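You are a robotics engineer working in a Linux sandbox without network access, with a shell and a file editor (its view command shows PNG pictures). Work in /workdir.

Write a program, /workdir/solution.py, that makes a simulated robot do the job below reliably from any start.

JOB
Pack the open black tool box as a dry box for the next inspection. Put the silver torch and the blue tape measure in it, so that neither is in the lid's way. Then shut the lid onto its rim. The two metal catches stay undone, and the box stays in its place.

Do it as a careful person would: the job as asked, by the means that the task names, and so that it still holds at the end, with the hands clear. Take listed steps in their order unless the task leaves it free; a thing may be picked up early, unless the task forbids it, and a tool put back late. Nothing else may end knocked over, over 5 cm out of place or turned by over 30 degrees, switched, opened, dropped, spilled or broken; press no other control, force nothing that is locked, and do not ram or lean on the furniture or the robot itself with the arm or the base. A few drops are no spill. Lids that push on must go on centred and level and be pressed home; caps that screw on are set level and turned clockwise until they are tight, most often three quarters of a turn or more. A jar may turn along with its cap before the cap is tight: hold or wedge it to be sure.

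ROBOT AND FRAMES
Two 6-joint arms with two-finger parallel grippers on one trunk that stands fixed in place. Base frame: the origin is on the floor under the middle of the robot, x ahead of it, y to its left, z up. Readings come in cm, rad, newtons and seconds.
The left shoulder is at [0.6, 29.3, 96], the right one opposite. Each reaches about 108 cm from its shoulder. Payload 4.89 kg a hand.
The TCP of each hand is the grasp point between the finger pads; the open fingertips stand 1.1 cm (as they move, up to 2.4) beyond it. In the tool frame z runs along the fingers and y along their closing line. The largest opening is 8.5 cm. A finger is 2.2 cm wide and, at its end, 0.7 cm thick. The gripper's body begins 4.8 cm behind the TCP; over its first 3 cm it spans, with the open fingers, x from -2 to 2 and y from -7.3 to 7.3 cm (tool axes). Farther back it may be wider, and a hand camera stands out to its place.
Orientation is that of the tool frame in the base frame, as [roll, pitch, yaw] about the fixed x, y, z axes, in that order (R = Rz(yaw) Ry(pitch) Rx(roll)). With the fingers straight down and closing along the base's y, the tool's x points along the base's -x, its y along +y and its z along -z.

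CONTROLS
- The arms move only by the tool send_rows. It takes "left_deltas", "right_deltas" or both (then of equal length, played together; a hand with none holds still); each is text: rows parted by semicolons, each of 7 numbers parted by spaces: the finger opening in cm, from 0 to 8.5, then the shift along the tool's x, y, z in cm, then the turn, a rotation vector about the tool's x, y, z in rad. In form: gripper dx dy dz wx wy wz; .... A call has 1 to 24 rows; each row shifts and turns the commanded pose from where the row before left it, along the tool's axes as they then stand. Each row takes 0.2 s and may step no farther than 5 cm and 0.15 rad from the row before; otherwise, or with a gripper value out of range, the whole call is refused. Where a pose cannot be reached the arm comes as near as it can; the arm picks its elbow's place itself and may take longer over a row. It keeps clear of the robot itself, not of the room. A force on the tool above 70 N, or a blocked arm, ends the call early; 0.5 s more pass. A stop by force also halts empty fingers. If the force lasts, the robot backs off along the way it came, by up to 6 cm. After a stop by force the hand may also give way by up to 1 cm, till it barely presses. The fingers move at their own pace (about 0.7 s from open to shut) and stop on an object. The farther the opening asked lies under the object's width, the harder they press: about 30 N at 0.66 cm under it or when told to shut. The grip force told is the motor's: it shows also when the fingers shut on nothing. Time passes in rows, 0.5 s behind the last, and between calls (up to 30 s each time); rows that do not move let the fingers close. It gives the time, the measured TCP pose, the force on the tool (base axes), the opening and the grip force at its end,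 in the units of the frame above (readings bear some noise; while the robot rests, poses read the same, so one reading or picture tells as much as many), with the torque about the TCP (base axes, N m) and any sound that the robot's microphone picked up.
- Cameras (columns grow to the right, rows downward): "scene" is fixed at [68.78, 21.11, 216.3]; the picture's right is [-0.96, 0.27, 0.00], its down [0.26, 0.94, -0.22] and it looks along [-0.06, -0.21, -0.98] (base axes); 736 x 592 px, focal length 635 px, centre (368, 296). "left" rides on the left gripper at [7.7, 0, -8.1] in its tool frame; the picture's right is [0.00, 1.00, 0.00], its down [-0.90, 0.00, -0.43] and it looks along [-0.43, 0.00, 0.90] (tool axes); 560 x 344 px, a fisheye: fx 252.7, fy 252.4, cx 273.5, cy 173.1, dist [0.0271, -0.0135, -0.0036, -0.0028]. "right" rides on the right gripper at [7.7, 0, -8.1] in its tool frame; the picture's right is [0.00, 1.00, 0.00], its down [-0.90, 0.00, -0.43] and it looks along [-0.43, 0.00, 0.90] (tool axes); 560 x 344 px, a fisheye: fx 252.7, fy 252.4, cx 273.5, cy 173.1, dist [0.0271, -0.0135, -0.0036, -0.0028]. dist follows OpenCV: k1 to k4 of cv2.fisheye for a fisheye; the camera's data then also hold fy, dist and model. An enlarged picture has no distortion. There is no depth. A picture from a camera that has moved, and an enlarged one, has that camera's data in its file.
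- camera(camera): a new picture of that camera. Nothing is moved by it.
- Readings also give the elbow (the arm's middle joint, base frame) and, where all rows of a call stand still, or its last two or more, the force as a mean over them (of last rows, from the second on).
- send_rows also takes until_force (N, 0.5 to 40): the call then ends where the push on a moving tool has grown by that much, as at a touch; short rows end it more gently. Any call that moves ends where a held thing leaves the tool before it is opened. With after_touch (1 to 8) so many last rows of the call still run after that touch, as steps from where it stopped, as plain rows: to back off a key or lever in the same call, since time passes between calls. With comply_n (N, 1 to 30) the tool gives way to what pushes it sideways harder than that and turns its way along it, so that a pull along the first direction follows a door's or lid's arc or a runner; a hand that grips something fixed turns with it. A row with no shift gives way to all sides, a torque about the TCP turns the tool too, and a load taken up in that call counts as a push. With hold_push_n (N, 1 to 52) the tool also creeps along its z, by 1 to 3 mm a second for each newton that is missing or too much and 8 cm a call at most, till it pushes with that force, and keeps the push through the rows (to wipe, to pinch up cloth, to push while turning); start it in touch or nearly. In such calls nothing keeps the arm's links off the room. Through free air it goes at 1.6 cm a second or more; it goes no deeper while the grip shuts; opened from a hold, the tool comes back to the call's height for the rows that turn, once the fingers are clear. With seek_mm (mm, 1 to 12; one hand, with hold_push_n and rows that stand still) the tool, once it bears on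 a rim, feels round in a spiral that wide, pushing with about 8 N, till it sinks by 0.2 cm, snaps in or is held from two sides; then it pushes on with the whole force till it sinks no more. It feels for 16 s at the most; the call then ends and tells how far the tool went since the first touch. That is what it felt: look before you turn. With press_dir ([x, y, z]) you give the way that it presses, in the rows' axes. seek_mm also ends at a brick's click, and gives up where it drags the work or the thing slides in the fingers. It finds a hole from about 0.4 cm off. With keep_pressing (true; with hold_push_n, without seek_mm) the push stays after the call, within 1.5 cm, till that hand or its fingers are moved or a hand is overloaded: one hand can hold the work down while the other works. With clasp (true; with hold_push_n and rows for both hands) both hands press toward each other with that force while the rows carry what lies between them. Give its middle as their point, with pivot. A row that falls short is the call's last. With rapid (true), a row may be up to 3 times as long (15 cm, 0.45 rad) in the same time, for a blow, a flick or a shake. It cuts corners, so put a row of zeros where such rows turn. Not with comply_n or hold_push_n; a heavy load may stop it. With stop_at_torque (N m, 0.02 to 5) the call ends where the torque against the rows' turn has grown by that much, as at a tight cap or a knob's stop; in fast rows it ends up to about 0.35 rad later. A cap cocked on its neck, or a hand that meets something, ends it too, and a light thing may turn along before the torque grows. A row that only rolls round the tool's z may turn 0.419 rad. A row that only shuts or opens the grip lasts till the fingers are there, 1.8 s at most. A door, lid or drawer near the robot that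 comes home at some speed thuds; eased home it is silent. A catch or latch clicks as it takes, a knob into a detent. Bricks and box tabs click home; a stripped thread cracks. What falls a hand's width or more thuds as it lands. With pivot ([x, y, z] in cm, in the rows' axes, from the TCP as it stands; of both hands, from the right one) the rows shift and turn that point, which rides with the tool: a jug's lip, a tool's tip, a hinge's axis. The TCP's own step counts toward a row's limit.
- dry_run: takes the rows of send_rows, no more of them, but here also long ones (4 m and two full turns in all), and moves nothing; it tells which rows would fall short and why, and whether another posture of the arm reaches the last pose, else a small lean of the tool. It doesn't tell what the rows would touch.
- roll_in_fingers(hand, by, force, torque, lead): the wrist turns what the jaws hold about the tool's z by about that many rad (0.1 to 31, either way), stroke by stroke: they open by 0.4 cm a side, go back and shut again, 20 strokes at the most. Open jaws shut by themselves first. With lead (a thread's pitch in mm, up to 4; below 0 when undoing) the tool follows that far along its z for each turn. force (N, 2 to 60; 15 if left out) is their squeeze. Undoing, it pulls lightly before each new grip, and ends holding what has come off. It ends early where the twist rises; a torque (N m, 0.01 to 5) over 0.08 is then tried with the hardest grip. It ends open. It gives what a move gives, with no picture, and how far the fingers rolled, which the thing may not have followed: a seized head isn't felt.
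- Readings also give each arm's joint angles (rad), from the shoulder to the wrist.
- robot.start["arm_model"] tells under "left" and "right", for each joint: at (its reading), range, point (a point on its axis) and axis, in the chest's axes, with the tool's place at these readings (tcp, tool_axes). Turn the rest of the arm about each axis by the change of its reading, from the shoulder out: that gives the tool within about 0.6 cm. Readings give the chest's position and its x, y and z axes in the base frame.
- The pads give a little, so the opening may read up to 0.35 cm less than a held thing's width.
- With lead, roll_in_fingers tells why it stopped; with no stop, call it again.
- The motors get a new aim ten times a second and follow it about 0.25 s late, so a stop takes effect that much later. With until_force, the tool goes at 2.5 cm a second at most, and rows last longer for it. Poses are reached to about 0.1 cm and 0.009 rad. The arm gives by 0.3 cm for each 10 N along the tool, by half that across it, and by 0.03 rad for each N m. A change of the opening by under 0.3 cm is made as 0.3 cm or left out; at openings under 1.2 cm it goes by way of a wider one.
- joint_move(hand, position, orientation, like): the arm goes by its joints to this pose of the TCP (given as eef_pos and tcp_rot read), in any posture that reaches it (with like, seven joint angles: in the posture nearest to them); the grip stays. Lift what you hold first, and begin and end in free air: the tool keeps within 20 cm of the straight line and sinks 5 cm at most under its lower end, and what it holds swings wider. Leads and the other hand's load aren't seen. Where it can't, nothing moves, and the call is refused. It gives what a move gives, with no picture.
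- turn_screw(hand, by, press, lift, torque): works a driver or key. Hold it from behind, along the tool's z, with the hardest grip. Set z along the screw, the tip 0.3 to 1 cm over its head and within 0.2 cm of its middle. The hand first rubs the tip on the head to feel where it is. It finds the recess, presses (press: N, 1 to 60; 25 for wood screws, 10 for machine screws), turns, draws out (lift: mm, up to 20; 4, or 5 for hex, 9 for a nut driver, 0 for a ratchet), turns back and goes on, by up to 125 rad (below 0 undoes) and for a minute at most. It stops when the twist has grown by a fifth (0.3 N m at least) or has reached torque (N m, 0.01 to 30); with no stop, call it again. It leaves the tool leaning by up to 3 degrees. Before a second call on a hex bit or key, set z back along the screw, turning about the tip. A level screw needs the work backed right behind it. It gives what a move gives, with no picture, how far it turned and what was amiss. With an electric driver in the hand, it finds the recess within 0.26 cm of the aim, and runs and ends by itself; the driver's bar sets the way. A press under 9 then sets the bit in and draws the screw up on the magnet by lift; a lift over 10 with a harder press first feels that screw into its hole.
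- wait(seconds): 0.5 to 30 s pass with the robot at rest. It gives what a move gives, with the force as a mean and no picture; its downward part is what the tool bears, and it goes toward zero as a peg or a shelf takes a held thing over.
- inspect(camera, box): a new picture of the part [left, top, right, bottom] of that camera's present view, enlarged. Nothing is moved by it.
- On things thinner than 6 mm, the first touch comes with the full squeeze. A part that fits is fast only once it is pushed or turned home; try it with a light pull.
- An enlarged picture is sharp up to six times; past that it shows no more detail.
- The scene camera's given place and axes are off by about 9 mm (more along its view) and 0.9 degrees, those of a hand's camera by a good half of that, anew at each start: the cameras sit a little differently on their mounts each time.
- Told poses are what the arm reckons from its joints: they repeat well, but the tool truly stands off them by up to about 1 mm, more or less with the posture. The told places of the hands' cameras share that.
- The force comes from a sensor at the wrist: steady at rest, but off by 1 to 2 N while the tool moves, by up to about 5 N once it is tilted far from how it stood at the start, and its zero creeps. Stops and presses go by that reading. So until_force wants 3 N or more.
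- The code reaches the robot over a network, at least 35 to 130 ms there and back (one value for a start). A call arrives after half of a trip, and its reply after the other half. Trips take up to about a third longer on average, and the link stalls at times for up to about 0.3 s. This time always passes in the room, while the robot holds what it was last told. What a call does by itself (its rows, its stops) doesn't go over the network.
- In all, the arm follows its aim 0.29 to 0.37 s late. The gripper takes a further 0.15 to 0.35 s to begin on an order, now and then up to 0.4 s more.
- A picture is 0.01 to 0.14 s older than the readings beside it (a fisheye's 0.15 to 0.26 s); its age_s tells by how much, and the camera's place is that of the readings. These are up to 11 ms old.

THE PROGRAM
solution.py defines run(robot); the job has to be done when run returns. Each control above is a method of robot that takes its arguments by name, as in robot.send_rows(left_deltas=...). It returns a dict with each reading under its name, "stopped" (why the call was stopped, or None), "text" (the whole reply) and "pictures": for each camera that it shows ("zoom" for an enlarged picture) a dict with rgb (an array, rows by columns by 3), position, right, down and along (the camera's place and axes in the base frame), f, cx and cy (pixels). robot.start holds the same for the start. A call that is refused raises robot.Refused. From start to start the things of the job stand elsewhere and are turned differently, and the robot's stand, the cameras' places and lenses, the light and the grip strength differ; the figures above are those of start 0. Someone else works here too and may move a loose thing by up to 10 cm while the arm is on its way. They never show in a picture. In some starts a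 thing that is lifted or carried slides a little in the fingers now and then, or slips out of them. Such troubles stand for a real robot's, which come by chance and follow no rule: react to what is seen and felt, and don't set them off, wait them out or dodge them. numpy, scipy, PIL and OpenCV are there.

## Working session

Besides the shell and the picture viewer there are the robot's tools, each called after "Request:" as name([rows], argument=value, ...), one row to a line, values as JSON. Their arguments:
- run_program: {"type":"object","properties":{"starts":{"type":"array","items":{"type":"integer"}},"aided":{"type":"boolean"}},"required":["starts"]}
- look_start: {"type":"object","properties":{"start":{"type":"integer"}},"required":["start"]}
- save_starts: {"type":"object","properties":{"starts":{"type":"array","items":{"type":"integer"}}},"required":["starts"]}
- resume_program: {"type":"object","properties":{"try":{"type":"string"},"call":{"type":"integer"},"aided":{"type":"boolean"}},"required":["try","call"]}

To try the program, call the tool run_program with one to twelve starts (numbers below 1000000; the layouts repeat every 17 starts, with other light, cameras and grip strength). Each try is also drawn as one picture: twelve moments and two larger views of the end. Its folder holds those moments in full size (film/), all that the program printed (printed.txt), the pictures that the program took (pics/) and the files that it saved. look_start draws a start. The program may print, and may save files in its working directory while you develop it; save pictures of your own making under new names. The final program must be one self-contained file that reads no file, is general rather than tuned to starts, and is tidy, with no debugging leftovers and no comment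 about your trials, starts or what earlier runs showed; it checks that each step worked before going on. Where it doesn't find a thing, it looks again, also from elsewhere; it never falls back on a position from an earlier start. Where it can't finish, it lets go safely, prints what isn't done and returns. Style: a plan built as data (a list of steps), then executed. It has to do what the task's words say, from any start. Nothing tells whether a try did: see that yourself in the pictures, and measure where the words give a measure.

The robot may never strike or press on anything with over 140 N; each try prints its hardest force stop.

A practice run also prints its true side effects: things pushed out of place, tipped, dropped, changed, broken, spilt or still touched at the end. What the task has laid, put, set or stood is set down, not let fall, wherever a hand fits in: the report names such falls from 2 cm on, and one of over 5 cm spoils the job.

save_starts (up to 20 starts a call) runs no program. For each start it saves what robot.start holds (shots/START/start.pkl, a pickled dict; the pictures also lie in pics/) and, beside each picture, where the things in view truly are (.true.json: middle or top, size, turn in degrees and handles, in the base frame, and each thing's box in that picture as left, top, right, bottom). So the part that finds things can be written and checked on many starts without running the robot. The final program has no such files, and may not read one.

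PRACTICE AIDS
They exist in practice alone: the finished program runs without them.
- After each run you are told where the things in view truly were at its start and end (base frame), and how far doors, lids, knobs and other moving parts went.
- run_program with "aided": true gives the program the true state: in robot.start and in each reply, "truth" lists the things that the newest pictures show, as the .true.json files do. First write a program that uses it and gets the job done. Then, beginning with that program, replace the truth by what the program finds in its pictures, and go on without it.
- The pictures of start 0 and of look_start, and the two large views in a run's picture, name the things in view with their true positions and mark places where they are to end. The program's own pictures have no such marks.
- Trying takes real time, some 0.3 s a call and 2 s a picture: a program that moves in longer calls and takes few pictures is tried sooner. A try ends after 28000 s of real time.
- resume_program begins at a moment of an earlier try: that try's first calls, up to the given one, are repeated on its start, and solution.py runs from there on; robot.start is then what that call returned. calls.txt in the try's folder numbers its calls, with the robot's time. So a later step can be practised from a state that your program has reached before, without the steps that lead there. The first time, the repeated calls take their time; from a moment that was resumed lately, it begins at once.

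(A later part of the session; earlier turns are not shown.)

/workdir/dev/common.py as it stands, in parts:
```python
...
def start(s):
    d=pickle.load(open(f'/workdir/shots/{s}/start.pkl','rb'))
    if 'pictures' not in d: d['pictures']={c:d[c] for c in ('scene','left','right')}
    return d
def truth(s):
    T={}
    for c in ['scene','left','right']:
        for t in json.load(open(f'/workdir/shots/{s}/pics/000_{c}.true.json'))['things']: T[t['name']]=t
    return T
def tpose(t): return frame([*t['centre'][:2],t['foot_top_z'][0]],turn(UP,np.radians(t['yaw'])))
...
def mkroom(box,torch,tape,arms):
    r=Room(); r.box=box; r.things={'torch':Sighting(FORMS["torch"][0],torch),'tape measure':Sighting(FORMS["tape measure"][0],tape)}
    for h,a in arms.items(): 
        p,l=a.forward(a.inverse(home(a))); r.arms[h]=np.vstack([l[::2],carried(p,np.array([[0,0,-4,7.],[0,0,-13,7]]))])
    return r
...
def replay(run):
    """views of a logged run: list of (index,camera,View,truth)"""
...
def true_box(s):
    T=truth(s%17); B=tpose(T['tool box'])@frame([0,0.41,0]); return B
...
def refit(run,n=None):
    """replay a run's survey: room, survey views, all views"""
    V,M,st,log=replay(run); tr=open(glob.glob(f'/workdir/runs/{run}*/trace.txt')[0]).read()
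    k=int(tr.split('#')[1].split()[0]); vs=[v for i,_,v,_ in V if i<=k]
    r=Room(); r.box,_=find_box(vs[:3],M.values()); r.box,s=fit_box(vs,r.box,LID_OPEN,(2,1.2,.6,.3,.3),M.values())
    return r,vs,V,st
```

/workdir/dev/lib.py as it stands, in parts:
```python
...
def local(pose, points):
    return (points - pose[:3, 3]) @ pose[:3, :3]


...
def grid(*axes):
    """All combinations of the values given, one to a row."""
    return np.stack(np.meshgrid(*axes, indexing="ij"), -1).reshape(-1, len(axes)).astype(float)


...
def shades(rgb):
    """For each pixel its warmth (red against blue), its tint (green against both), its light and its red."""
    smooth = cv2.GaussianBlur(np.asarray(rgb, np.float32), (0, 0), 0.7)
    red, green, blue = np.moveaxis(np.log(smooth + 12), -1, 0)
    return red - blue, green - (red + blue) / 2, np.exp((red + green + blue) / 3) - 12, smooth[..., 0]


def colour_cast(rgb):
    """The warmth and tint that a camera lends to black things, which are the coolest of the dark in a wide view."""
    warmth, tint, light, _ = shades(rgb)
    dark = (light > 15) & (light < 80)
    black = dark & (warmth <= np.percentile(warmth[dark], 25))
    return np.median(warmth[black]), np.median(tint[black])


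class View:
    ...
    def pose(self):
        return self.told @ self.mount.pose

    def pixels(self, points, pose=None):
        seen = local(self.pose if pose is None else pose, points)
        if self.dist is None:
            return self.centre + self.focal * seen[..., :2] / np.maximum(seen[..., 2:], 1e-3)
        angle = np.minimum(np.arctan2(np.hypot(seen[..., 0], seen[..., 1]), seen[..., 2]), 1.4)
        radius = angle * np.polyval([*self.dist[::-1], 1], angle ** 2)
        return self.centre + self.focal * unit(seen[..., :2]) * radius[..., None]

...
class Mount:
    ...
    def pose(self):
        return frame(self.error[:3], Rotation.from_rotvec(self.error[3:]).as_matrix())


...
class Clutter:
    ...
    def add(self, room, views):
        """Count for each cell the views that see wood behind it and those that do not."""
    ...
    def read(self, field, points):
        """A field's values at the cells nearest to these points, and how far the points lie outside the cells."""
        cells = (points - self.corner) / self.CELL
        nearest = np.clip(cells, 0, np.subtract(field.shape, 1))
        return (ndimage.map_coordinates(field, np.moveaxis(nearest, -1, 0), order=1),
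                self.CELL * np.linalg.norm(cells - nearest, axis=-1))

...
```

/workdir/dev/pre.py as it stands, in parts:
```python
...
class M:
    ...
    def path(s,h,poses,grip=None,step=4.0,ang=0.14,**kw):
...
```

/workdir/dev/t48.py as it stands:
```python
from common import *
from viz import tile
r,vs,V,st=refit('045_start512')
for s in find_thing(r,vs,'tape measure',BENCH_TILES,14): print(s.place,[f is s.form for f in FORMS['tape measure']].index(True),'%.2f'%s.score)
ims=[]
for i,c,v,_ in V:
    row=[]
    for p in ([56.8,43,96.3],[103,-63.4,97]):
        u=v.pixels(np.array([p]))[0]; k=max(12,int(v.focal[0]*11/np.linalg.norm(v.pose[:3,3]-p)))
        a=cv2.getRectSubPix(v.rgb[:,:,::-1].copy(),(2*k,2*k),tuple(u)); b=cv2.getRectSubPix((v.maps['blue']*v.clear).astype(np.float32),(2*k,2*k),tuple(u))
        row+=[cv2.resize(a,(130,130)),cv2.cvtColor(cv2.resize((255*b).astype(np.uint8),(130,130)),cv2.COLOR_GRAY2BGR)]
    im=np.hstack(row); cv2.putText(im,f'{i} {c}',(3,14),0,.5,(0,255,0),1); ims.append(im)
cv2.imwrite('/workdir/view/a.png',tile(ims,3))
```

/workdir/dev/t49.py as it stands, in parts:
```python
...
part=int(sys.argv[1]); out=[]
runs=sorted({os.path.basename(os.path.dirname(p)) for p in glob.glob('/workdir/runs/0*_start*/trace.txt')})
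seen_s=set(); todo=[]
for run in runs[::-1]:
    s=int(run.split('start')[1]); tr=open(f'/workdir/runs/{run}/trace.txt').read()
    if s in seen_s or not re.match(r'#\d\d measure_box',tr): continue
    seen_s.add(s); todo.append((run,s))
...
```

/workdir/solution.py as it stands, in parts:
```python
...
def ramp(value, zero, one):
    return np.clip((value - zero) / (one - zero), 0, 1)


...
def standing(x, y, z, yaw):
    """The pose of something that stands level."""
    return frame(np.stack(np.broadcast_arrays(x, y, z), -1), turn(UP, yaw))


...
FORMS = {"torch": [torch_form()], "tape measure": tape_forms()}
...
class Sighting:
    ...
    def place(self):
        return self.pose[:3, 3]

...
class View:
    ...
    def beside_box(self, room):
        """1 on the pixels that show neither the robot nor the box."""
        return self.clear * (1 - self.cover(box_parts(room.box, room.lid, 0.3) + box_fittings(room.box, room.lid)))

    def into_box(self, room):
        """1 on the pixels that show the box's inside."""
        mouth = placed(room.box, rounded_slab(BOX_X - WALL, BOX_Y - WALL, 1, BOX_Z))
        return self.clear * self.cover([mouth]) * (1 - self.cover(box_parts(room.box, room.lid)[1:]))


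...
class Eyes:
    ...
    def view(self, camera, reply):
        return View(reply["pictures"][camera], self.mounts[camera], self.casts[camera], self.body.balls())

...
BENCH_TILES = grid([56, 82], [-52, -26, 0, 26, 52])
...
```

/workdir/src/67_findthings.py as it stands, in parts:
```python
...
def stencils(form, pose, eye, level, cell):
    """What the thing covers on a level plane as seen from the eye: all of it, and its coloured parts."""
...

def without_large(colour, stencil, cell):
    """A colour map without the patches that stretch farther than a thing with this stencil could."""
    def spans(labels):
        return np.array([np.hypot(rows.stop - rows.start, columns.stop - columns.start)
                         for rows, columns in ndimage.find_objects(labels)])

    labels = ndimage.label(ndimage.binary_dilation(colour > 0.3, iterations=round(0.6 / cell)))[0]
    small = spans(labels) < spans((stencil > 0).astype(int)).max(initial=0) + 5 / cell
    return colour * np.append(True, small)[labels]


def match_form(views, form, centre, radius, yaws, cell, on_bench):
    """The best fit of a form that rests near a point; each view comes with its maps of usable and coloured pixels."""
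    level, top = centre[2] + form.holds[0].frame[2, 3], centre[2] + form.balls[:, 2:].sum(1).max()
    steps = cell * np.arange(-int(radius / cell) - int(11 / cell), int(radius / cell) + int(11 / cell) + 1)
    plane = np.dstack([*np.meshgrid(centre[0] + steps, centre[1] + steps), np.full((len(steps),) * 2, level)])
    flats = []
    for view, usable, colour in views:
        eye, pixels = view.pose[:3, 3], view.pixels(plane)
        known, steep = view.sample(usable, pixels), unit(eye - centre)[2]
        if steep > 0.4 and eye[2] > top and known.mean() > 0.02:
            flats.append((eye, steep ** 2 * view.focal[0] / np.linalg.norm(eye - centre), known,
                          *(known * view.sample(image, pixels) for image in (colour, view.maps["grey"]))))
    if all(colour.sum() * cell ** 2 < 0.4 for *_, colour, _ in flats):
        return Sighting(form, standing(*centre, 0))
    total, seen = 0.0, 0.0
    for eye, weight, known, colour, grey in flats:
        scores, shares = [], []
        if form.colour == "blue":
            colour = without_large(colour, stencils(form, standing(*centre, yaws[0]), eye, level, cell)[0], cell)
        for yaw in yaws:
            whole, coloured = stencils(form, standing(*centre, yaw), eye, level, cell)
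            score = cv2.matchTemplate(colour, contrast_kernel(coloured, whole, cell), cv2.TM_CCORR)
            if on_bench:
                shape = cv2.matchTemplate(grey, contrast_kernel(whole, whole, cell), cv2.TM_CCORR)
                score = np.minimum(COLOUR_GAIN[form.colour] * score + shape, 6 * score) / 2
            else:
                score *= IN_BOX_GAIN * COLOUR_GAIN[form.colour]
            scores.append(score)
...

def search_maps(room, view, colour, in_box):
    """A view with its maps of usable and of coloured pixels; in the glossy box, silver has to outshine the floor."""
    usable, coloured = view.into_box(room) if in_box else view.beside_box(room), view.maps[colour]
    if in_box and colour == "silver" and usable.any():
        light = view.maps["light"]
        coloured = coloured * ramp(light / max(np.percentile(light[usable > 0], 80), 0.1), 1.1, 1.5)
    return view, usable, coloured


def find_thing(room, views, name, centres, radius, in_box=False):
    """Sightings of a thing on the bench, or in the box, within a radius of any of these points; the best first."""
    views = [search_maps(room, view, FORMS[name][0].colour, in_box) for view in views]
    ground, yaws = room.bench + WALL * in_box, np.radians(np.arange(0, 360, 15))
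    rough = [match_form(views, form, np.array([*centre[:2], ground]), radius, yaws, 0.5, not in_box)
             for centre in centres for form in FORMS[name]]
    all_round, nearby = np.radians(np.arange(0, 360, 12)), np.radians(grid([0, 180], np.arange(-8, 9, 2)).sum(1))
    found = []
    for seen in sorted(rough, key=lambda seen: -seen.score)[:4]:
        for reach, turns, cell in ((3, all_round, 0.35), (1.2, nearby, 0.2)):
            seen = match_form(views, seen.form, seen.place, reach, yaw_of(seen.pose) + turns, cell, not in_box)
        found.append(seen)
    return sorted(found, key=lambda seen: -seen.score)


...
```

View /workdir/view/a.png

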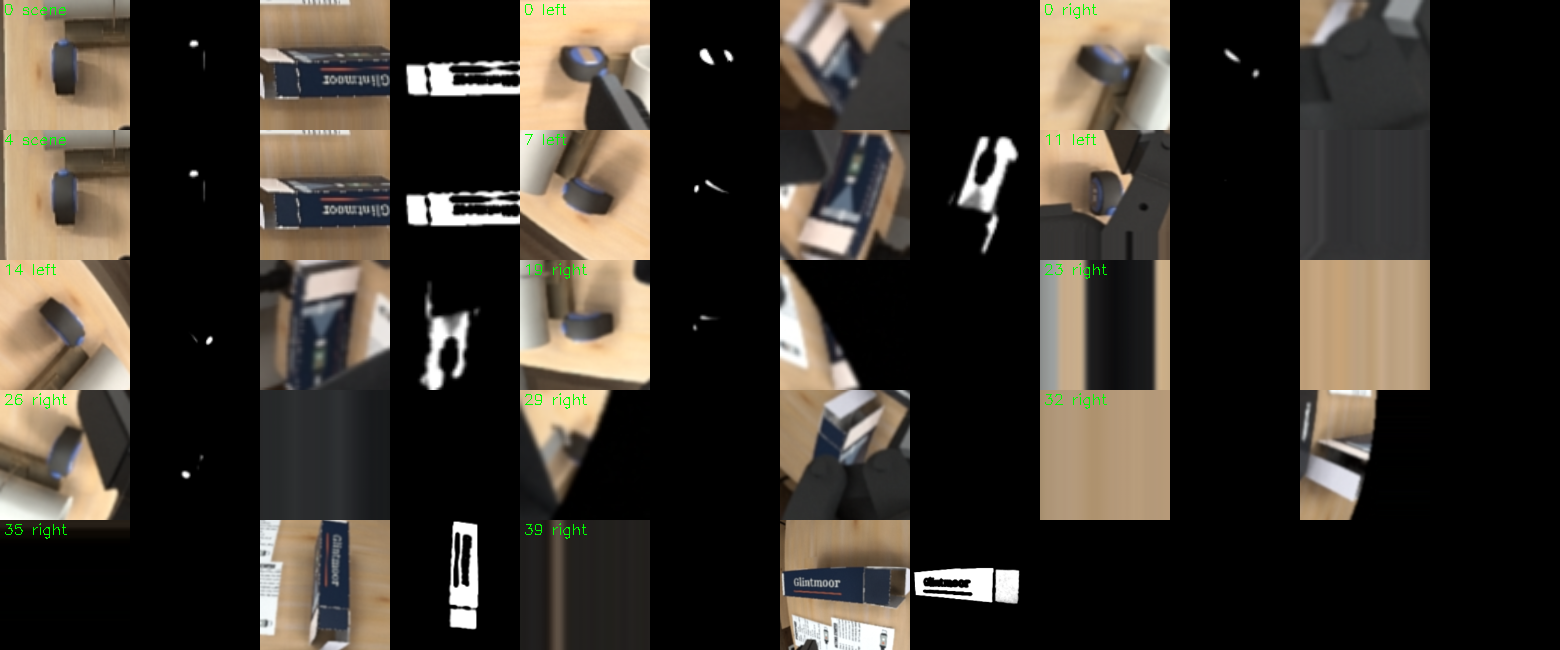

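```bash
cd /workdir && cat > dev/t50.py <<'EOF'
# colour of the tape's blue against other blue things, over logged runs
from common import *
import os,re
runs=sorted({os.path.basename(os.path.dirname(p)) for p in glob.glob('/workdir/runs/0*_start*/trace.txt')})
seen_s=set(); todo=[]
for run in runs[::-1]:
    s=int(run.split('start')[1]); tr=open(f'/workdir/runs/{run}/trace.txt').read()
    if s in seen_s or not re.match(r'#\d\d measure_box',tr): continue
    seen_s.add(s); todo.append((run,s))
for run,s in todo:
    V,M,st,log=replay(run); T=truth(s%17); p=tpose(T['tape measure'])[:3,3]+[0,0,3]
    C={c:colour_cast(st['pictures'][c]['rgb']) for c in M}
    rows={'tape':[],'other':[]}
    for i,c,v,_ in V[:12]:
        w,t,l,_=shades(v.rgb); w=w-C[c][0]; t=t-C[c][1]; L=v.maps['light']
        u=v.pixels(p[None])[0]; k=v.focal[0]*8/np.linalg.norm(v.pose[:3,3]-p)
        yy,xx=np.indices(w.shape); near=np.hypot(xx-u[0],yy-u[1])<k
        m=(v.maps['blue']>0.8)&(v.clear>0)
        for key,mm in (('tape',m&near),('other',m&~near)):
            if mm.sum()>8: rows[key].append(np.column_stack([w[mm],t[mm],L[mm]]))
    line=[run,s%17]
    for key,r in rows.items():
        if r:
            r=np.vstack(r); line.append(f'{key} n={len(r):5d} w {np.percentile(r[:,0],[10,50,90])} t {np.percentile(r[:,1],[10,50,90])} L {np.percentile(r[:,2],[10,50,90])}')
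    print(*line,flush=True)
EOF
time python dev/t50.py 2>&1 | sort -k2,2n | cut -c1-230
```

```text
022_start0 0 tape n=  541 w [-0.56 -0.43 -0.32] t [-0.1  -0.09 -0.07] L [0.46 0.57 0.74] other n= 2365 w [-0.61 -0.42 -0.33] t [-0.07 -0.04 -0.02] L [0.16 0.18 0.23]
022_start17 0 tape n=  738 w [-0.55 -0.4  -0.31] t [-0.11 -0.09 -0.07] L [0.45 0.57 0.71] other n=  330 w [-0.43 -0.36 -0.3 ] t [-0.07 -0.05 -0.02] L [0.19 0.24 0.3 ]
028_start102 0 tape n=  522 w [-0.53 -0.39 -0.31] t [-0.11 -0.09 -0.07] L [0.48 0.6  0.76] other n= 1491 w [-0.59 -0.47 -0.34] t [-0.08 -0.04 -0.02] L [0.2  0.22 0.27]
043_start306 0 tape n=  760 w [-0.53 -0.42 -0.32] t [-0.11 -0.09 -0.07] L [0.48 0.6  0.73] other n=  386 w [-0.48 -0.36 -0.31] t [-0.07 -0.05 -0.02] L [0.18 0.24 0.31]
017_start52 1 tape n=  338 w [-0.59 -0.42 -0.32] t [-0.12 -0.09 -0.07] L [0.36 0.46 0.66] other n=  999 w [-0.58 -0.43 -0.33] t [-0.07 -0.05 -0.02] L [0.19 0.26 0.3 ]
043_start18 1 tape n=  452 w [-0.58 -0.43 -0.32] t [-0.11 -0.1  -0.08] L [0.33 0.39 0.63] other n=  323 w [-0.5  -0.39 -0.31] t [-0.08 -0.05 -0.02] L [0.19 0.21 0.28]
029_start36 2 tape n=  187 w [-0.51 -0.38 -0.31] t [-0.1  -0.08 -0.07] L [0.49 0.66 0.78] other n= 1966 w [-0.62 -0.49 -0.33] t [-0.07 -0.04 -0.01] L [0.16 0.21 0.26]
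045_start512 2 tape n=  155 w [-0.48 -0.37 -0.3 ] t [-0.1  -0.09 -0.08] L [0.49 0.66 0.76] other n= 2993 w [-0.59 -0.49 -0.34] t [-0.07 -0.04 -0.02] L [0.19 0.24 0.3 ]
017_start37 3 tape n= 1142 w [-0.57 -0.41 -0.31] t [-0.1  -0.09 -0.07] L [0.44 0.57 0.72] other n= 5215 w [-0.61 -0.46 -0.34] t [-0.07 -0.04 -0.02] L [0.17 0.2  0.25]
021_start3 3 tape n= 1170 w [-0.55 -0.39 -0.32] t [-0.1  -0.09 -0.07] L [0.44 0.59 0.73] other n=  826 w [-0.52 -0.42 -0.32] t [-0.07 -0.04 -0.01] L [0.19 0.2  0.28]
029_start20 3 tape n= 1096 w [-0.55 -0.4  -0.31] t [-0.11 -0.09 -0.07] L [0.45 0.59 0.73] other n=  872 w [-0.54 -0.44 -0.32] t [-0.07 -0.04 -0.02] L [0.18 0.21 0.29]
043_start21 4 tape n=  641 w [-0.55 -0.39 -0.31] t [-0.11 -0.09 -0.07] L [0.39 0.51 0.68] other n= 3396 w [-0.61 -0.45 -0.32] t [-0.08 -0.04 -0.02] L [0.18 0.23 0.27]
017_start39 5 tape n=  340 w [-0.52 -0.4  -0.31] t [-0.1  -0.08 -0.06] L [0.4  0.68 0.93] other n=  461 w [-0.55 -0.4  -0.3 ] t [-0.11 -0.05 -0.01] L [0.17 0.2  0.8 ]
028_start22 5 tape n=  297 w [-0.47 -0.38 -0.3 ] t [-0.11 -0.08 -0.06] L [0.36 0.64 0.88] other n=  308 w [-0.49 -0.37 -0.29] t [-0.09 -0.04 -0.01] L [0.19 0.22 0.4 ]
043_start311 5 tape n=  353 w [-0.51 -0.38 -0.31] t [-0.11 -0.08 -0.06] L [0.39 0.68 0.95] other n=  530 w [-0.55 -0.39 -0.29] t [-0.11 -0.05 -0.01] L [0.16 0.2  0.82]
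043_start328 5 tape n=  251 w [-0.51 -0.38 -0.3 ] t [-0.11 -0.08 -0.07] L [0.37 0.55 0.87] other n=  398 w [-0.52 -0.39 -0.3 ] t [-0.09 -0.05 -0.01] L [0.18 0.21 0.45]
017_start40 6 tape n=  342 w [-0.56 -0.36 -0.31] t [-0.11 -0.09 -0.08] L [0.37 0.49 0.65] other n= 1562 w [-0.58 -0.45 -0.31] t [-0.08 -0.05 -0.02] L [0.19 0.23 0.29]
016_start41 7 tape n=  684 w [-0.56 -0.37 -0.3 ] t [-0.11 -0.09 -0.07] L [0.4  0.49 0.65] other n=  541 w [-0.57 -0.45 -0.3 ] t [-0.07 -0.04 -0.01] L [0.17 0.19 0.29]
017_start58 7 tape n=  731 w [-0.56 -0.37 -0.3 ] t [-0.11 -0.09 -0.07] L [0.4  0.5  0.66] other n=  546 w [-0.57 -0.44 -0.3 ] t [-0.07 -0.04 -0.01] L [0.18 0.2  0.3 ]
024_start109 7 tape n=  775 w [-0.54 -0.39 -0.3 ] t [-0.11 -0.09 -0.07] L [0.4  0.49 0.66] other n=  617 w [-0.56 -0.45 -0.3 ] t [-0.08 -0.04 -0.01] L [0.17 0.19 0.29]
043_start313 7 tape n=  831 w [-0.56 -0.38 -0.3 ] t [-0.11 -0.09 -0.07] L [0.39 0.48 0.65] other n=  545 w [-0.58 -0.46 -0.31] t [-0.08 -0.04 -0.01] L [0.16 0.19 0.28]
017_start42 8 tape n=  481 w [-0.57 -0.42 -0.31] t [-0.1  -0.08 -0.07] L [0.3  0.62 0.79] other n=  883 w [-0.56 -0.43 -0.31] t [-0.1  -0.05 -0.02] L [0.18 0.23 0.41]
043_start25 8 tape n=  441 w [-0.57 -0.43 -0.31] t [-0.09 -0.08 -0.07] L [0.42 0.65 0.8 ] other n= 3284 w [-0.62 -0.5  -0.34] t [-0.07 -0.04 -0.02] L [0.2  0.22 0.27]
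016_start43 9 tape n= 1127 w [-0.55 -0.41 -0.31] t [-0.11 -0.09 -0.07] L [0.42 0.53 0.63] other n=  360 w [-0.56 -0.37 -0.3 ] t [-0.07 -0.04 -0.02] L [0.14 0.17 0.23]
020_start9 9 tape n= 1074 w [-0.54 -0.4  -0.3 ] t [-0.11 -0.09 -0.07] L [0.41 0.53 0.63] other n=  310 w [-0.54 -0.38 -0.3 ] t [-0.07 -0.05 -0.02] L [0.16 0.22 0.28]
028_start26 9 tape n= 1071 w [-0.52 -0.39 -0.3 ] t [-0.11 -0.09 -0.07] L [0.45 0.56 0.68] other n=  253 w [-0.53 -0.32 -0.26] t [-0.07 -0.06 -0.03] L [0.19 0.24 0.57]
043_start315 9 tape n= 1033 w [-0.53 -0.39 -0.31] t [-0.11 -0.09 -0.08] L [0.41 0.53 0.64] other n=  367 w [-0.52 -0.36 -0.3 ] t [-0.07 -0.05 -0.03] L [0.14 0.18 0.23]
043_start332 9 tape n= 1271 w [-0.54 -0.4  -0.31] t [-0.11 -0.1  -0.07] L [0.42 0.53 0.63] other n=  389 w [-0.53 -0.38 -0.3 ] t [-0.07 -0.05 -0.02] L [0.17 0.2  0.25]
016_start44 10 tape n=  440 w [-0.49 -0.37 -0.29] t [-0.12 -0.08 -0.06] L [0.37 0.62 0.88] other n=  203 w [-0.53 -0.4  -0.29] t [-0.07 -0.04 -0.01] L [0.19 0.2  0.29]
021_start10 10 tape n=  410 w [-0.51 -0.37 -0.3 ] t [-0.11 -0.07 -0.06] L [0.35 0.63 0.88] other n=  207 w [-0.55 -0.41 -0.3 ] t [-0.07 -0.04 -0.01] L [0.18 0.19 0.28]
027_start112 10 tape n=  498 w [-0.58 -0.4  -0.3 ] t [-0.11 -0.07 -0.06] L [0.36 0.67 0.85] other n=  219 w [-0.56 -0.44 -0.32] t [-0.07 -0.04 -0.01] L [0.16 0.18 0.26]
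017_start45 11 tape n=  680 w [-0.6  -0.42 -0.33] t [-0.1  -0.09 -0.07] L [0.44 0.62 0.76] other n=  695 w [-0.56 -0.45 -0.32] t [-0.07 -0.04 -0.02] L [0.16 0.18 0.27]
017_start46 12 tape n=  490 w [-0.53 -0.41 -0.32] t [-0.11 -0.09 -0.07] L [0.52 0.64 0.83] other n= 3159 w [-0.59 -0.44 -0.34] t [-0.08 -0.04 -0.02] L [0.19 0.22 0.26]
017_start47 13 tape n=  535 w [-0.6  -0.44 -0.33] t [-0.1  -0.09 -0.07] L [0.43 0.58 0.71] other n= 3384 w [-0.62 -0.45 -0.33] t [-0.07 -0.04 -0.02] L [0.21 0.22 0.26]
017_start48 14 tape n=  661 w [-0.57 -0.43 -0.33] t [-0.1  -0.09 -0.07] L [0.46 0.61 0.73] other n= 3389 w [-0.61 -0.44 -0.33] t [-0.07 -0.04 -0.02] L [0.19 0.21 0.26]
020_start49 15 tape n=  260 w [-0.58 -0.38 -0.3 ] t [-0.11 -0.09 -0.07] L [0.42 0.52 0.75] other n=  447 w [-0.53 -0.42 -0.31] t [-0.08 -0.05 -0.02] L [0.18 0.2  0.28]
029_start32 15 tape n=  499 w [-0.6  -0.39 -0.31] t [-0.1  -0.09 -0.07] L [0.39 0.5  0.72] other n= 3870 w [-0.59 -0.46 -0.34] t [-0.07 -0.04 -0.02] L [0.16 0.19 0.24]
039_start219 15 tape n=  432 w [-0.57 -0.37 -0.3 ] t [-0.11 -0.09 -0.07] L [0.38 0.47 0.69] other n= 2870 w [-0.61 -0.42 -0.33] t [-0.07 -0.04 -0.02] L [0.18 0.2  0.25]
016_start50 16 tape n=  322 w [-0.6  -0.46 -0.33] t [-0.09 -0.08 -0.07] L [0.53 0.73 0.88] other n=  715 w [-0.52 -0.41 -0.32] t [-0.08 -0.05 -0.02] L [0.17 0.19 0.28]
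043_start33 16 tape n=  242 w [-0.56 -0.46 -0.33] t [-0.08 -0.07 -0.06] L [0.51 0.7  0.87] other n=  641 w [-0.53 -0.4  -0.31] t [-0.07 -0.04 -0.01] L [0.19 0.2  0.32]
real	0m22.211s
user	0m20.312s
sys	0m1.964s
```

```bash
cd /workdir && cat > dev/t51.py <<'EOF'
# joint spread of hue and light of blue pixels: the tape on the bench, in the box, and all else
from common import *
import os,re
import matplotlib; matplotlib.use('Agg'); import matplotlib.pyplot as plt
runs=sorted({os.path.basename(os.path.dirname(p)) for p in glob.glob('/workdir/runs/04[35]_start*/trace.txt')+glob.glob('/workdir/runs/02[89]_start*/trace.txt')})
rows={'bench':[],'box':[],'other':[]}
for run in runs:
    s=int(run.split('start')[1])
    V,M,st,log=replay(run); B=true_box(s)
    C={c:colour_cast(st['pictures'][c]['rgb']) for c in M}
    for i,c,v,tr in V:
        if not tr: continue
        tp=[t for t in (tr if isinstance(tr,list) else tr.get('things',[])) if t['name']=='tape measure']
        if not tp: continue
        p=np.array(tp[0]['centre'])
        if p[2]>99: continue
        w,t,l,_=shades(v.rgb); w=w-C[c][0]; t=t-C[c][1]; L=v.maps['light']
        u=v.pixels(p[None])[0]; k=v.focal[0]*8/np.linalg.norm(v.pose[:3,3]-p)
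        yy,xx=np.indices(w.shape); near=np.hypot(xx-u[0],yy-u[1])<k
        m=(v.maps['blue']>0.6)&(v.clear>0); l=local(B,p[None])[0]
        for key,mm in (('box' if abs(l[0])<20 and abs(l[1])<10.3 else 'bench',m&near),('other',m&~near)):
            if mm.sum()>8:
                r=np.column_stack([w[mm],t[mm],L[mm]]); rows[key].append(r[np.random.permutation(len(r))[:150]])
fig,ax=plt.subplots(1,3,figsize=(15,5))
for a,(key,r) in zip(ax,rows.items()):
    r=np.vstack(r); a.hist2d(r[:,1]/r[:,0],r[:,2],bins=60,range=[[-.1,.45],[0,1]],norm=matplotlib.colors.LogNorm()); a.set_title(key); a.grid()
    print(key,len(r),np.percentile(r[:,1]/r[:,0],[2,10,50,90,98]),np.percentile(r[:,2],[2,10,50,90,98]))
plt.tight_layout(); plt.savefig('/workdir/view/a.png',dpi=90)
EOF
time python dev/t51.py
```

```text
Traceback (most recent call last):
  File "/workdir/dev/t51.py", line 4, in <module>
    import matplotlib; matplotlib.use('Agg'); import matplotlib.pyplot as plt
    ^^^^^^^^^^^^^^^^^
ModuleNotFoundError: No module named 'matplotlib'

real	0m0.275s
user	0m0.431s
sys	0m0.040s
```

```bash
cd /workdir && python - <<'EOF'
s=open('dev/t51.py').read()
s=s.replace("import matplotlib; matplotlib.use('Agg'); import matplotlib.pyplot as plt\n","")
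s=s[:s.index('fig,ax=')]+'''ims=[]
for key,r in rows.items():
    r=np.vstack(r); h=np.histogram2d(r[:,2],r[:,1]/r[:,0],bins=50,range=[[0,1],[-.05,.45]])[0]
    im=cv2.applyColorMap(cv2.resize((255*np.log1p(h)/np.log1p(h.max())).astype(np.uint8)[::-1],(500,500),interpolation=0),cv2.COLORMAP_VIRIDIS)
    for k in range(1,10):
        cv2.line(im,(0,500-50*k),(500,500-50*k),(90,90,90)); cv2.putText(im,'%.1f'%(k/10),(2,498-50*k),0,.4,(255,255,255))
    for k in range(5): cv2.line(im,(50+100*k,0),(50+100*k,500),(90,90,90)); cv2.putText(im,'%.1f'%(k/10),(52+100*k,495),0,.4,(255,255,255))
    cv2.putText(im,key,(400,20),0,.7,(255,255,255)); ims.append(im)
    print(key,len(r),np.percentile(r[:,1]/r[:,0],[2,10,50,90,98]),np.percentile(r[:,2],[2,10,50,90,98]))
cv2.imwrite('/workdir/view/a.png',np.hstack(ims))
'''
open('dev/t51.py','w').write(s)
EOF
time python dev/t51.py
```

```text
bench 32918 [0.12 0.14 0.2  0.32 0.39] [0.24 0.36 0.54 0.73 0.85]
box 9878 [0.11 0.13 0.18 0.23 0.28] [0.14 0.21 0.37 0.63 0.8 ]
other 16194 [-0.    0.03  0.11  0.32  0.44] [0.14 0.17 0.22 0.5  0.87]
real	0m11.467s
user	0m10.539s
sys	0m1.104s
```

View /workdir/view/a.png

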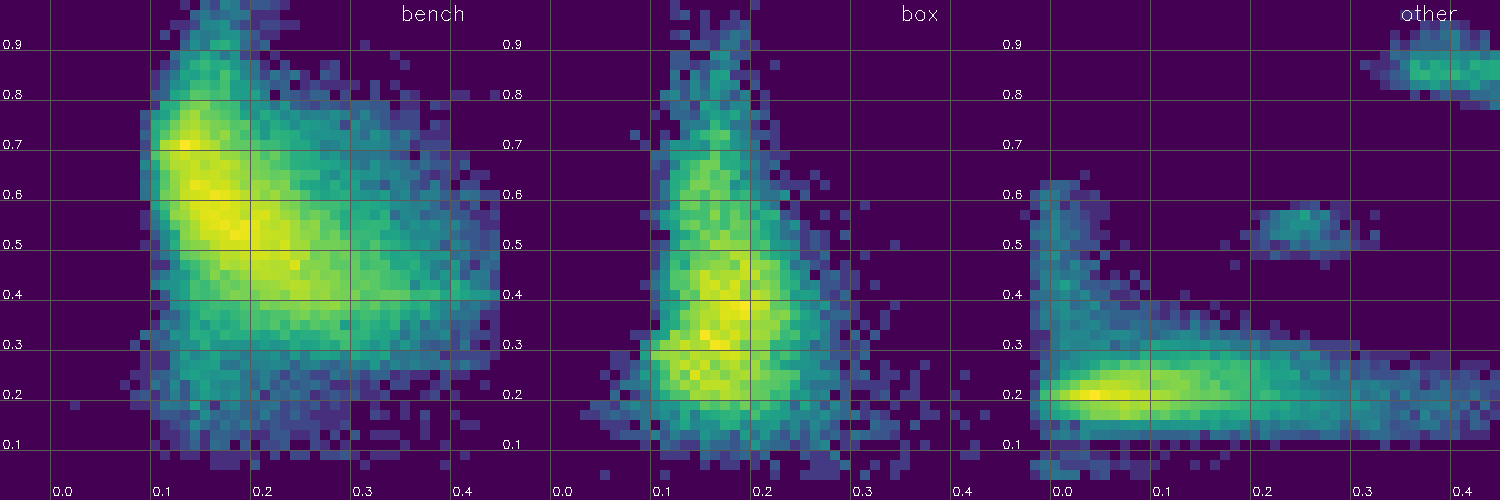

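```bash
cd /workdir && python - <<'EOF'
s=open('src/67_findthings.py').read()
a=s.index('def without_large'); b=s.index('def match_form')
s=s[:a]+s[b:]
s=s.replace('''        if form.colour == "blue":
            colour = without_large(colour, stencils(form, standing(*centre, yaws[0]), eye, level, cell)[0], cell)
''','')
old=s[s.index('def search_maps'):s.index('def find_thing')]
new='''def search_maps(room, view, colour, in_box):
    """A view with its maps of usable and of coloured pixels.

    In the glossy box, silver has to outshine the floor; on the lit bench, blue has to be brighter than navy print.
    """
    usable, coloured = view.into_box(room) if in_box else view.beside_box(room), view.maps[colour]
    light = view.maps["light"]
    if in_box and colour == "silver" and usable.any():
        coloured = coloured * ramp(light / max(np.percentile(light[usable > 0], 80), 0.1), 1.1, 1.5)
    elif not in_box and colour == "blue":
        coloured = coloured * ramp(light, 0.26, 0.36)
    return view, usable, coloured


'''
s=s.replace(old,new)
open('src/67_findthings.py','w').write(s)
EOF
dev/build.sh; diff solution.py dev/final_v5.py; python dev/t48.py; nproc
cat > dev/t52.py <<'EOF'
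# all candidates for the tape after refinement, with the survey and with the scene view alone
from common import *
import os,re
part=int(sys.argv[1])
runs=sorted({os.path.basename(os.path.dirname(p)) for p in glob.glob('/workdir/runs/0*_start*/trace.txt')})
seen_s=set(); todo=[]
for run in runs[::-1]:
    s=int(run.split('start')[1]); tr=open(f'/workdir/runs/{run}/trace.txt').read()
    if s in seen_s or not re.match(r'#\d\d measure_box',tr): continue
    seen_s.add(s); todo.append((run,s))
for run,s in todo[part::2]:
    r,vs,V,st=refit(run); T=truth(s%17); line=[run,s%17]
    for name in FORMS:
        p=tpose(T[name])[:3,3]
        for views in (vs,vs[3:4]):
            f=find_thing(r,views,name,BENCH_TILES,14)
            good=max([x.score for x in f if np.linalg.norm(x.place-p)<3],default=0); bad=max([x for x in f if np.linalg.norm(x.place-p)>9],key=lambda x:x.score,default=None)
            line.append('%.2f/'%good+('%.2f@%3.0f,%3.0f'%(bad.score,*bad.place[:2]) if bad else '     -      '))
    print(*line,flush=True)
EOF
(python dev/t52.py 0 > /tmp/a0 & python dev/t52.py 1 > /tmp/a1; wait); cat /tmp/a0 /tmp/a1 | sort -k2,2n
```

```text
1171,1174c1171
<     """A view with its maps of usable and of coloured pixels.
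< 
<     In the glossy box, silver has to outshine the floor; on the lit bench, blue has to be brighter than navy print.
<     """
---
>     """A view with its maps of usable and of coloured pixels; in the glossy box, silver has to outshine the floor."""
1176d1172
<     light = view.maps["light"]
1177a1174
>         light = view.maps["light"]
1179,1180d1175
<     elif not in_box and colour == "blue":
<         coloured = coloured * ramp(light, 0.26, 0.36)
[56.65 43.35 92.86] 0 0.29
[ 96.7  -65.    92.86] 1 0.27
[ 96.   -64.8   92.86] 2 0.26
[ 99.   -64.7   92.86] 0 0.22
2
022_start0 0 0.73/     -       0.79/0.22@ 65, 33 0.62/     -       0.58/     -      
022_start17 0 0.77/     -       0.85/0.34@ 72, 61 0.69/     -       0.67/     -      
028_start102 0 0.76/     -       0.83/0.30@ 72, 53 0.63/     -       0.61/     -      
043_start306 0 0.76/0.22@ 65, 53 0.80/0.33@ 73, 60 0.72/     -       0.74/     -      
017_start52 1 0.76/0.47@ 66, 49 0.82/0.76@ 66, 49 0.59/     -       0.70/     -      
043_start18 1 0.77/0.32@ 81,-43 0.82/0.54@ 80, 48 0.62/     -       0.71/     -      
029_start36 2 0.81/0.40@ 97, 25 0.84/0.34@ 80,-38 0.33/     -       0.42/     -      
045_start512 2 0.81/0.31@ 74,-60 0.84/0.39@ 46,-20 0.29/0.27@ 97,-65 0.34/0.35@ 99,-65
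017_start37 3 0.80/0.45@ 96, -4 0.84/0.34@ 81,-42 0.73/0.00@ 64, 18 0.67/     -      
021_start3 3 0.82/0.34@ 81,-42 0.87/0.29@ 51, -7 0.74/     -       0.69/0.00@ 52, 31
029_start20 3 0.81/0.45@ 69,-20 0.86/0.43@100, 49 0.71/     -       0.65/0.00@ 44, 30
043_start21 4 0.80/0.38@ 74,-40 0.81/0.57@ 71, 49 0.59/     -       0.57/     -      
017_start39 5 0.85/0.35@ 79,-64 0.87/0.34@ 80,-41 0.61/     -       0.59/     -      
028_start22 5 0.85/0.35@ 80,-65 0.86/0.35@ 45, 25 0.60/     -       0.60/     -      
043_start311 5 0.83/0.34@ 88,-37 0.86/0.46@ 78,-38 0.60/     -       0.60/     -      
043_start328 5 0.84/0.33@ 80,-64 0.86/0.37@ 80,-64 0.55/     -       0.62/     -      
017_start40 6 0.74/0.29@ 86, 25 0.78/0.36@ 66, 49 0.50/0.00@ 96, 56 0.54/0.00@ 82, 64
016_start41 7 0.78/0.31@ 79,-59 0.80/0.41@ 78, 52 0.62/     -       0.63/0.00@ 52, 44
017_start58 7 0.78/0.31@ 79,-59 0.82/0.37@ 81, 54 0.67/     -       0.63/0.00@ 52, 44
024_start109 7 0.79/0.46@ 79,-59 0.84/0.50@ 79,-59 0.72/     -       0.73/     -      
043_start313 7 0.81/0.31@ 85,-37 0.85/0.35@ 89, 60 0.71/     -       0.73/     -      
017_start42 8 0.82/0.32@ 96, -5 0.87/0.43@ 90, 48 0.49/0.00@ 73, 33 0.51/0.00@ 51, 63
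043_start25 8 0.82/0.44@ 96, -4 0.86/0.36@ 97, -5 0.50/0.00@ 70, 34 0.54/0.00@ 51, 66
016_start43 9 0.77/0.35@ 85,-35 0.68/0.40@ 60, 60 0.73/     -       0.71/     -      
020_start9 9 0.66/0.33@ 80,-60 0.68/0.43@ 87, 61 0.74/     -       0.72/     -      
028_start26 9 0.72/0.37@ 67,-23 0.75/0.42@ 90, 63 0.71/     -       0.78/     -      
043_start315 9 0.74/0.34@ 85,-35 0.69/0.39@ 45,-11 0.71/     -       0.69/     -      
043_start332 9 0.70/0.37@ 92, -1 0.70/0.36@ 61, 62 0.77/     -       0.92/     -      
016_start44 10 0.76/0.37@ 79,-54 0.81/0.33@ 81,-30 0.61/     -       0.65/     -      
021_start10 10 0.77/0.33@ 79,-55 0.83/0.33@ 85,-33 0.61/     -       0.63/     -      
027_start112 10 0.73/0.30@ 81,-32 0.77/0.49@ 67, 58 0.62/     -       0.63/     -      
017_start45 11 0.82/0.49@ 75,-38 0.84/0.49@ 63, 47 0.65/     -       0.64/     -      
017_start46 12 0.83/0.33@ 89,  0 0.87/0.33@ 76,-37 0.53/     -       0.61/     -      
017_start47 13 0.84/0.28@ 66, 22 0.87/0.83@ 67, 42 0.72/     -       0.62/     -      
017_start48 14 0.80/0.37@ 80,-42 0.84/0.77@ 80, 47 0.63/     -       0.61/     -      
020_start49 15 0.80/0.36@ 85,-38 0.82/0.34@ 85,-38 0.47/     -       0.55/     -      
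029_start32 15 0.82/0.32@ 85,-37 0.87/0.82@ 66, 51 0.57/     -       0.60/     -      
039_start219 15 0.81/0.34@ 85,-37 0.82/0.41@ 60, 59 0.51/     -       0.50/     -      
016_start50 16 0.79/0.39@ 67, 53 0.82/0.73@ 67, 53 0.71/     -       0.43/     -      
043_start33 16 0.80/0.36@ 79,-60 0.82/0.36@ 81, 54 0.65/     -       0.40/     -      
```

```bash
cd /workdir && python - <<'EOF'
s=open('src/67_findthings.py').read()
s=s.replace('''        coloured = coloured * ramp(light, 0.26, 0.36)
''','''        lit, share = (cv2.GaussianBlur(image, (0, 0), 4) for image in (coloured * light, coloured))
        coloured = coloured * ramp(lit / (share + 1e-6), 0.29, 0.37)
''')
open('src/67_findthings.py','w').write(s)
EOF
dev/build.sh; python dev/t48.py
cat > dev/t53.py <<'EOF'
# every later single view of a logged run: best tape match near the truth, and elsewhere; new against old
from common import *
import lib_v5,os,re
for run in sys.argv[1:]:
    r,vs,V,st=refit(run); s=int(run.split('start')[1]); p=tpose(truth(s%17)['tape measure'])[:3,3]
    for i,c,v,tr in V[len(vs):len(vs)+6]:
        line=[run,i,c]
        for centres in ([p],[[99,-64]]):
            a=find_thing(r,[v],'tape measure',centres,13)[0]; b=lib_v5.find_thing(r,[v],'tape measure',centres,13)[0]
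            line.append('new %.2f old %.2f |'%(a.score,b.score))
        print(*line)
EOF
python dev/t53.py 045_start512 029_start36
sed -i 's/for name in FORMS:/for name in ["tape measure"]:/' dev/t52.py
(python dev/t52.py 0 > /tmp/a0 & python dev/t52.py 1 > /tmp/a1; wait); cat /tmp/a0 /tmp/a1 | sort -k2,2n
```

```text
[56.65 43.35 92.86] 0 0.29
[56.85 45.2  92.86] 2 0.18
[57.   45.2  92.86] 1 0.17
[ 96.2  -66.2   92.86] 0 0.06
045_start512 29 right new 0.00 old 0.00 | new 0.00 old 0.00 |
045_start512 32 right new 0.00 old 0.00 | new 0.00 old 0.00 |
045_start512 35 right new 0.00 old 0.00 | new 0.35 old 0.75 |
045_start512 39 right new 0.00 old 0.00 | new 0.34 old 0.70 |
029_start36 30 right new 0.00 old 0.00 | new 0.00 old 0.56 |
029_start36 33 right new 0.00 old 0.00 | new 0.00 old 0.00 |
029_start36 36 right new 0.00 old 0.00 | new 0.00 old 0.00 |
029_start36 40 right new 0.00 old 0.00 | new 0.00 old 0.00 |
029_start36 44 left new 0.69 old 0.69 | new 0.00 old 0.00 |
029_start36 47 left new 0.71 old 0.71 | new 0.00 old 0.00 |
022_start0 0 0.62/     -       0.58/     -      
022_start17 0 0.69/     -       0.67/     -      
028_start102 0 0.64/     -       0.61/     -      
043_start306 0 0.72/     -       0.74/     -      
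017_start52 1 0.60/     -       0.72/     -      
043_start18 1 0.63/     -       0.73/     -      
029_start36 2 0.33/     -       0.42/     -      
045_start512 2 0.29/0.06@ 96,-66 0.34/0.18@ 99,-65
017_start37 3 0.74/0.00@ 64, 14 0.67/     -      
021_start3 3 0.75/     -       0.70/0.00@ 42, 32
029_start20 3 0.71/     -       0.66/0.00@ 50, 30
043_start21 4 0.59/     -       0.58/     -      
017_start39 5 0.62/     -       0.61/     -      
028_start22 5 0.61/     -       0.62/     -      
043_start311 5 0.61/     -       0.61/     -      
043_start328 5 0.56/     -       0.63/     -      
017_start40 6 0.51/0.00@ 96, 56 0.55/0.00@ 82, 64
016_start41 7 0.62/     -       0.63/0.00@ 52, 43
017_start58 7 0.67/     -       0.63/0.00@ 52, 44
024_start109 7 0.72/     -       0.74/     -      
043_start313 7 0.72/     -       0.73/     -      
017_start42 8 0.48/0.00@ 70, 33 0.51/0.00@ 60, 64
043_start25 8 0.50/0.00@ 70, 34 0.55/0.00@ 66, 38
016_start43 9 0.74/     -       0.72/     -      
020_start9 9 0.74/     -       0.72/     -      
028_start26 9 0.72/     -       0.78/     -      
043_start315 9 0.72/     -       0.70/     -      
043_start332 9 0.78/     -       0.93/     -      
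016_start44 10 0.61/     -       0.66/     -      
021_start10 10 0.61/     -       0.64/     -      
027_start112 10 0.63/     -       0.64/     -      
017_start45 11 0.65/     -       0.64/     -      
017_start46 12 0.53/     -       0.61/     -      
017_start47 13 0.72/     -       0.63/     -      
017_start48 14 0.63/     -       0.61/     -      
020_start49 15 0.47/     -       0.55/     -      
029_start32 15 0.57/     -       0.60/     -      
039_start219 15 0.51/     -       0.50/     -      
016_start50 16 0.71/     -       0.43/     -      
043_start33 16 0.65/     -       0.40/     -      
```

```bash
cd /workdir && cat > dev/t54.py <<'EOF'
# patch statistics of blue things in all views
from common import *
import os
runs=sorted({os.path.basename(os.path.dirname(p)) for p in glob.glob('/workdir/runs/0[1-4]*_start*/log.pkl')})
rows={'bench':[],'other':[]}
for run in runs:
    s=int(run.split('start')[1])
    try: V,M,st,log=replay(run)
    except Exception as e: continue
    B=true_box(s); C={c:colour_cast(st['pictures'][c]['rgb']) for c in M}
    for i,c,v,tr in V[:22]:
        if not tr: continue
        tp=[t for t in tr if t['name']=='tape measure']
        w,t,l,_=shades(v.rgb); w=w-C[c][0]; t=t-C[c][1]; L=v.maps['light']; b=v.maps['blue']*v.clear
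        lab,n=ndimage.label(b>0.5); u=None
        if tp:
            p=np.array(tp[0]['centre']); l=local(B,p[None])[0]
            if p[2]>99 or (abs(l[0])<20 and abs(l[1])<10.3): continue
            u=v.pixels(p[None])[0]; k=v.focal[0]*8/np.linalg.norm(v.pose[:3,3]-p)
        for j,sl in enumerate(ndimage.find_objects(lab)):
            m=lab[sl]==j+1
            if m.sum()<25: continue
            cy,cx=(sl[0].start+sl[0].stop)/2,(sl[1].start+sl[1].stop)/2
            key='bench' if u is not None and np.hypot(cx-u[0],cy-u[1])<k else 'other'
            rows[key].append([w[sl][m].mean(),t[sl][m].mean(),L[sl][m].mean(),m.sum(),s,i])
pickle.dump(rows,open('/tmp/patches.pkl','wb'))
im=np.full((700,1000,3),255,np.uint8)
for key,col in (('bench',(200,80,0)),('other',(0,0,220))):
    r=np.array(rows[key]); print(key,len(r))
    for w,t,L,n,s,i in r: cv2.circle(im,(int(-t*7000),int(700-700*L)),1+int(n>150)+int(n>600),col,-1)
for k in range(1,10): cv2.line(im,(0,700-70*k),(1000,700-70*k),(200,200,200)); cv2.putText(im,'%.1f'%(k/10),(2,698-70*k),0,.4,0)
for k in range(1,7): cv2.line(im,(140*k,0),(140*k,700),(200,200,200)); cv2.putText(im,'%.2f'%(-k*.02),(140*k,695),0,.4,0)
cv2.imwrite('/workdir/view/a.png',im)
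EOF
time python dev/t54.py
```

```text
bench 1535
other 551
real	0m35.048s
user	0m32.896s
sys	0m2.138s
```

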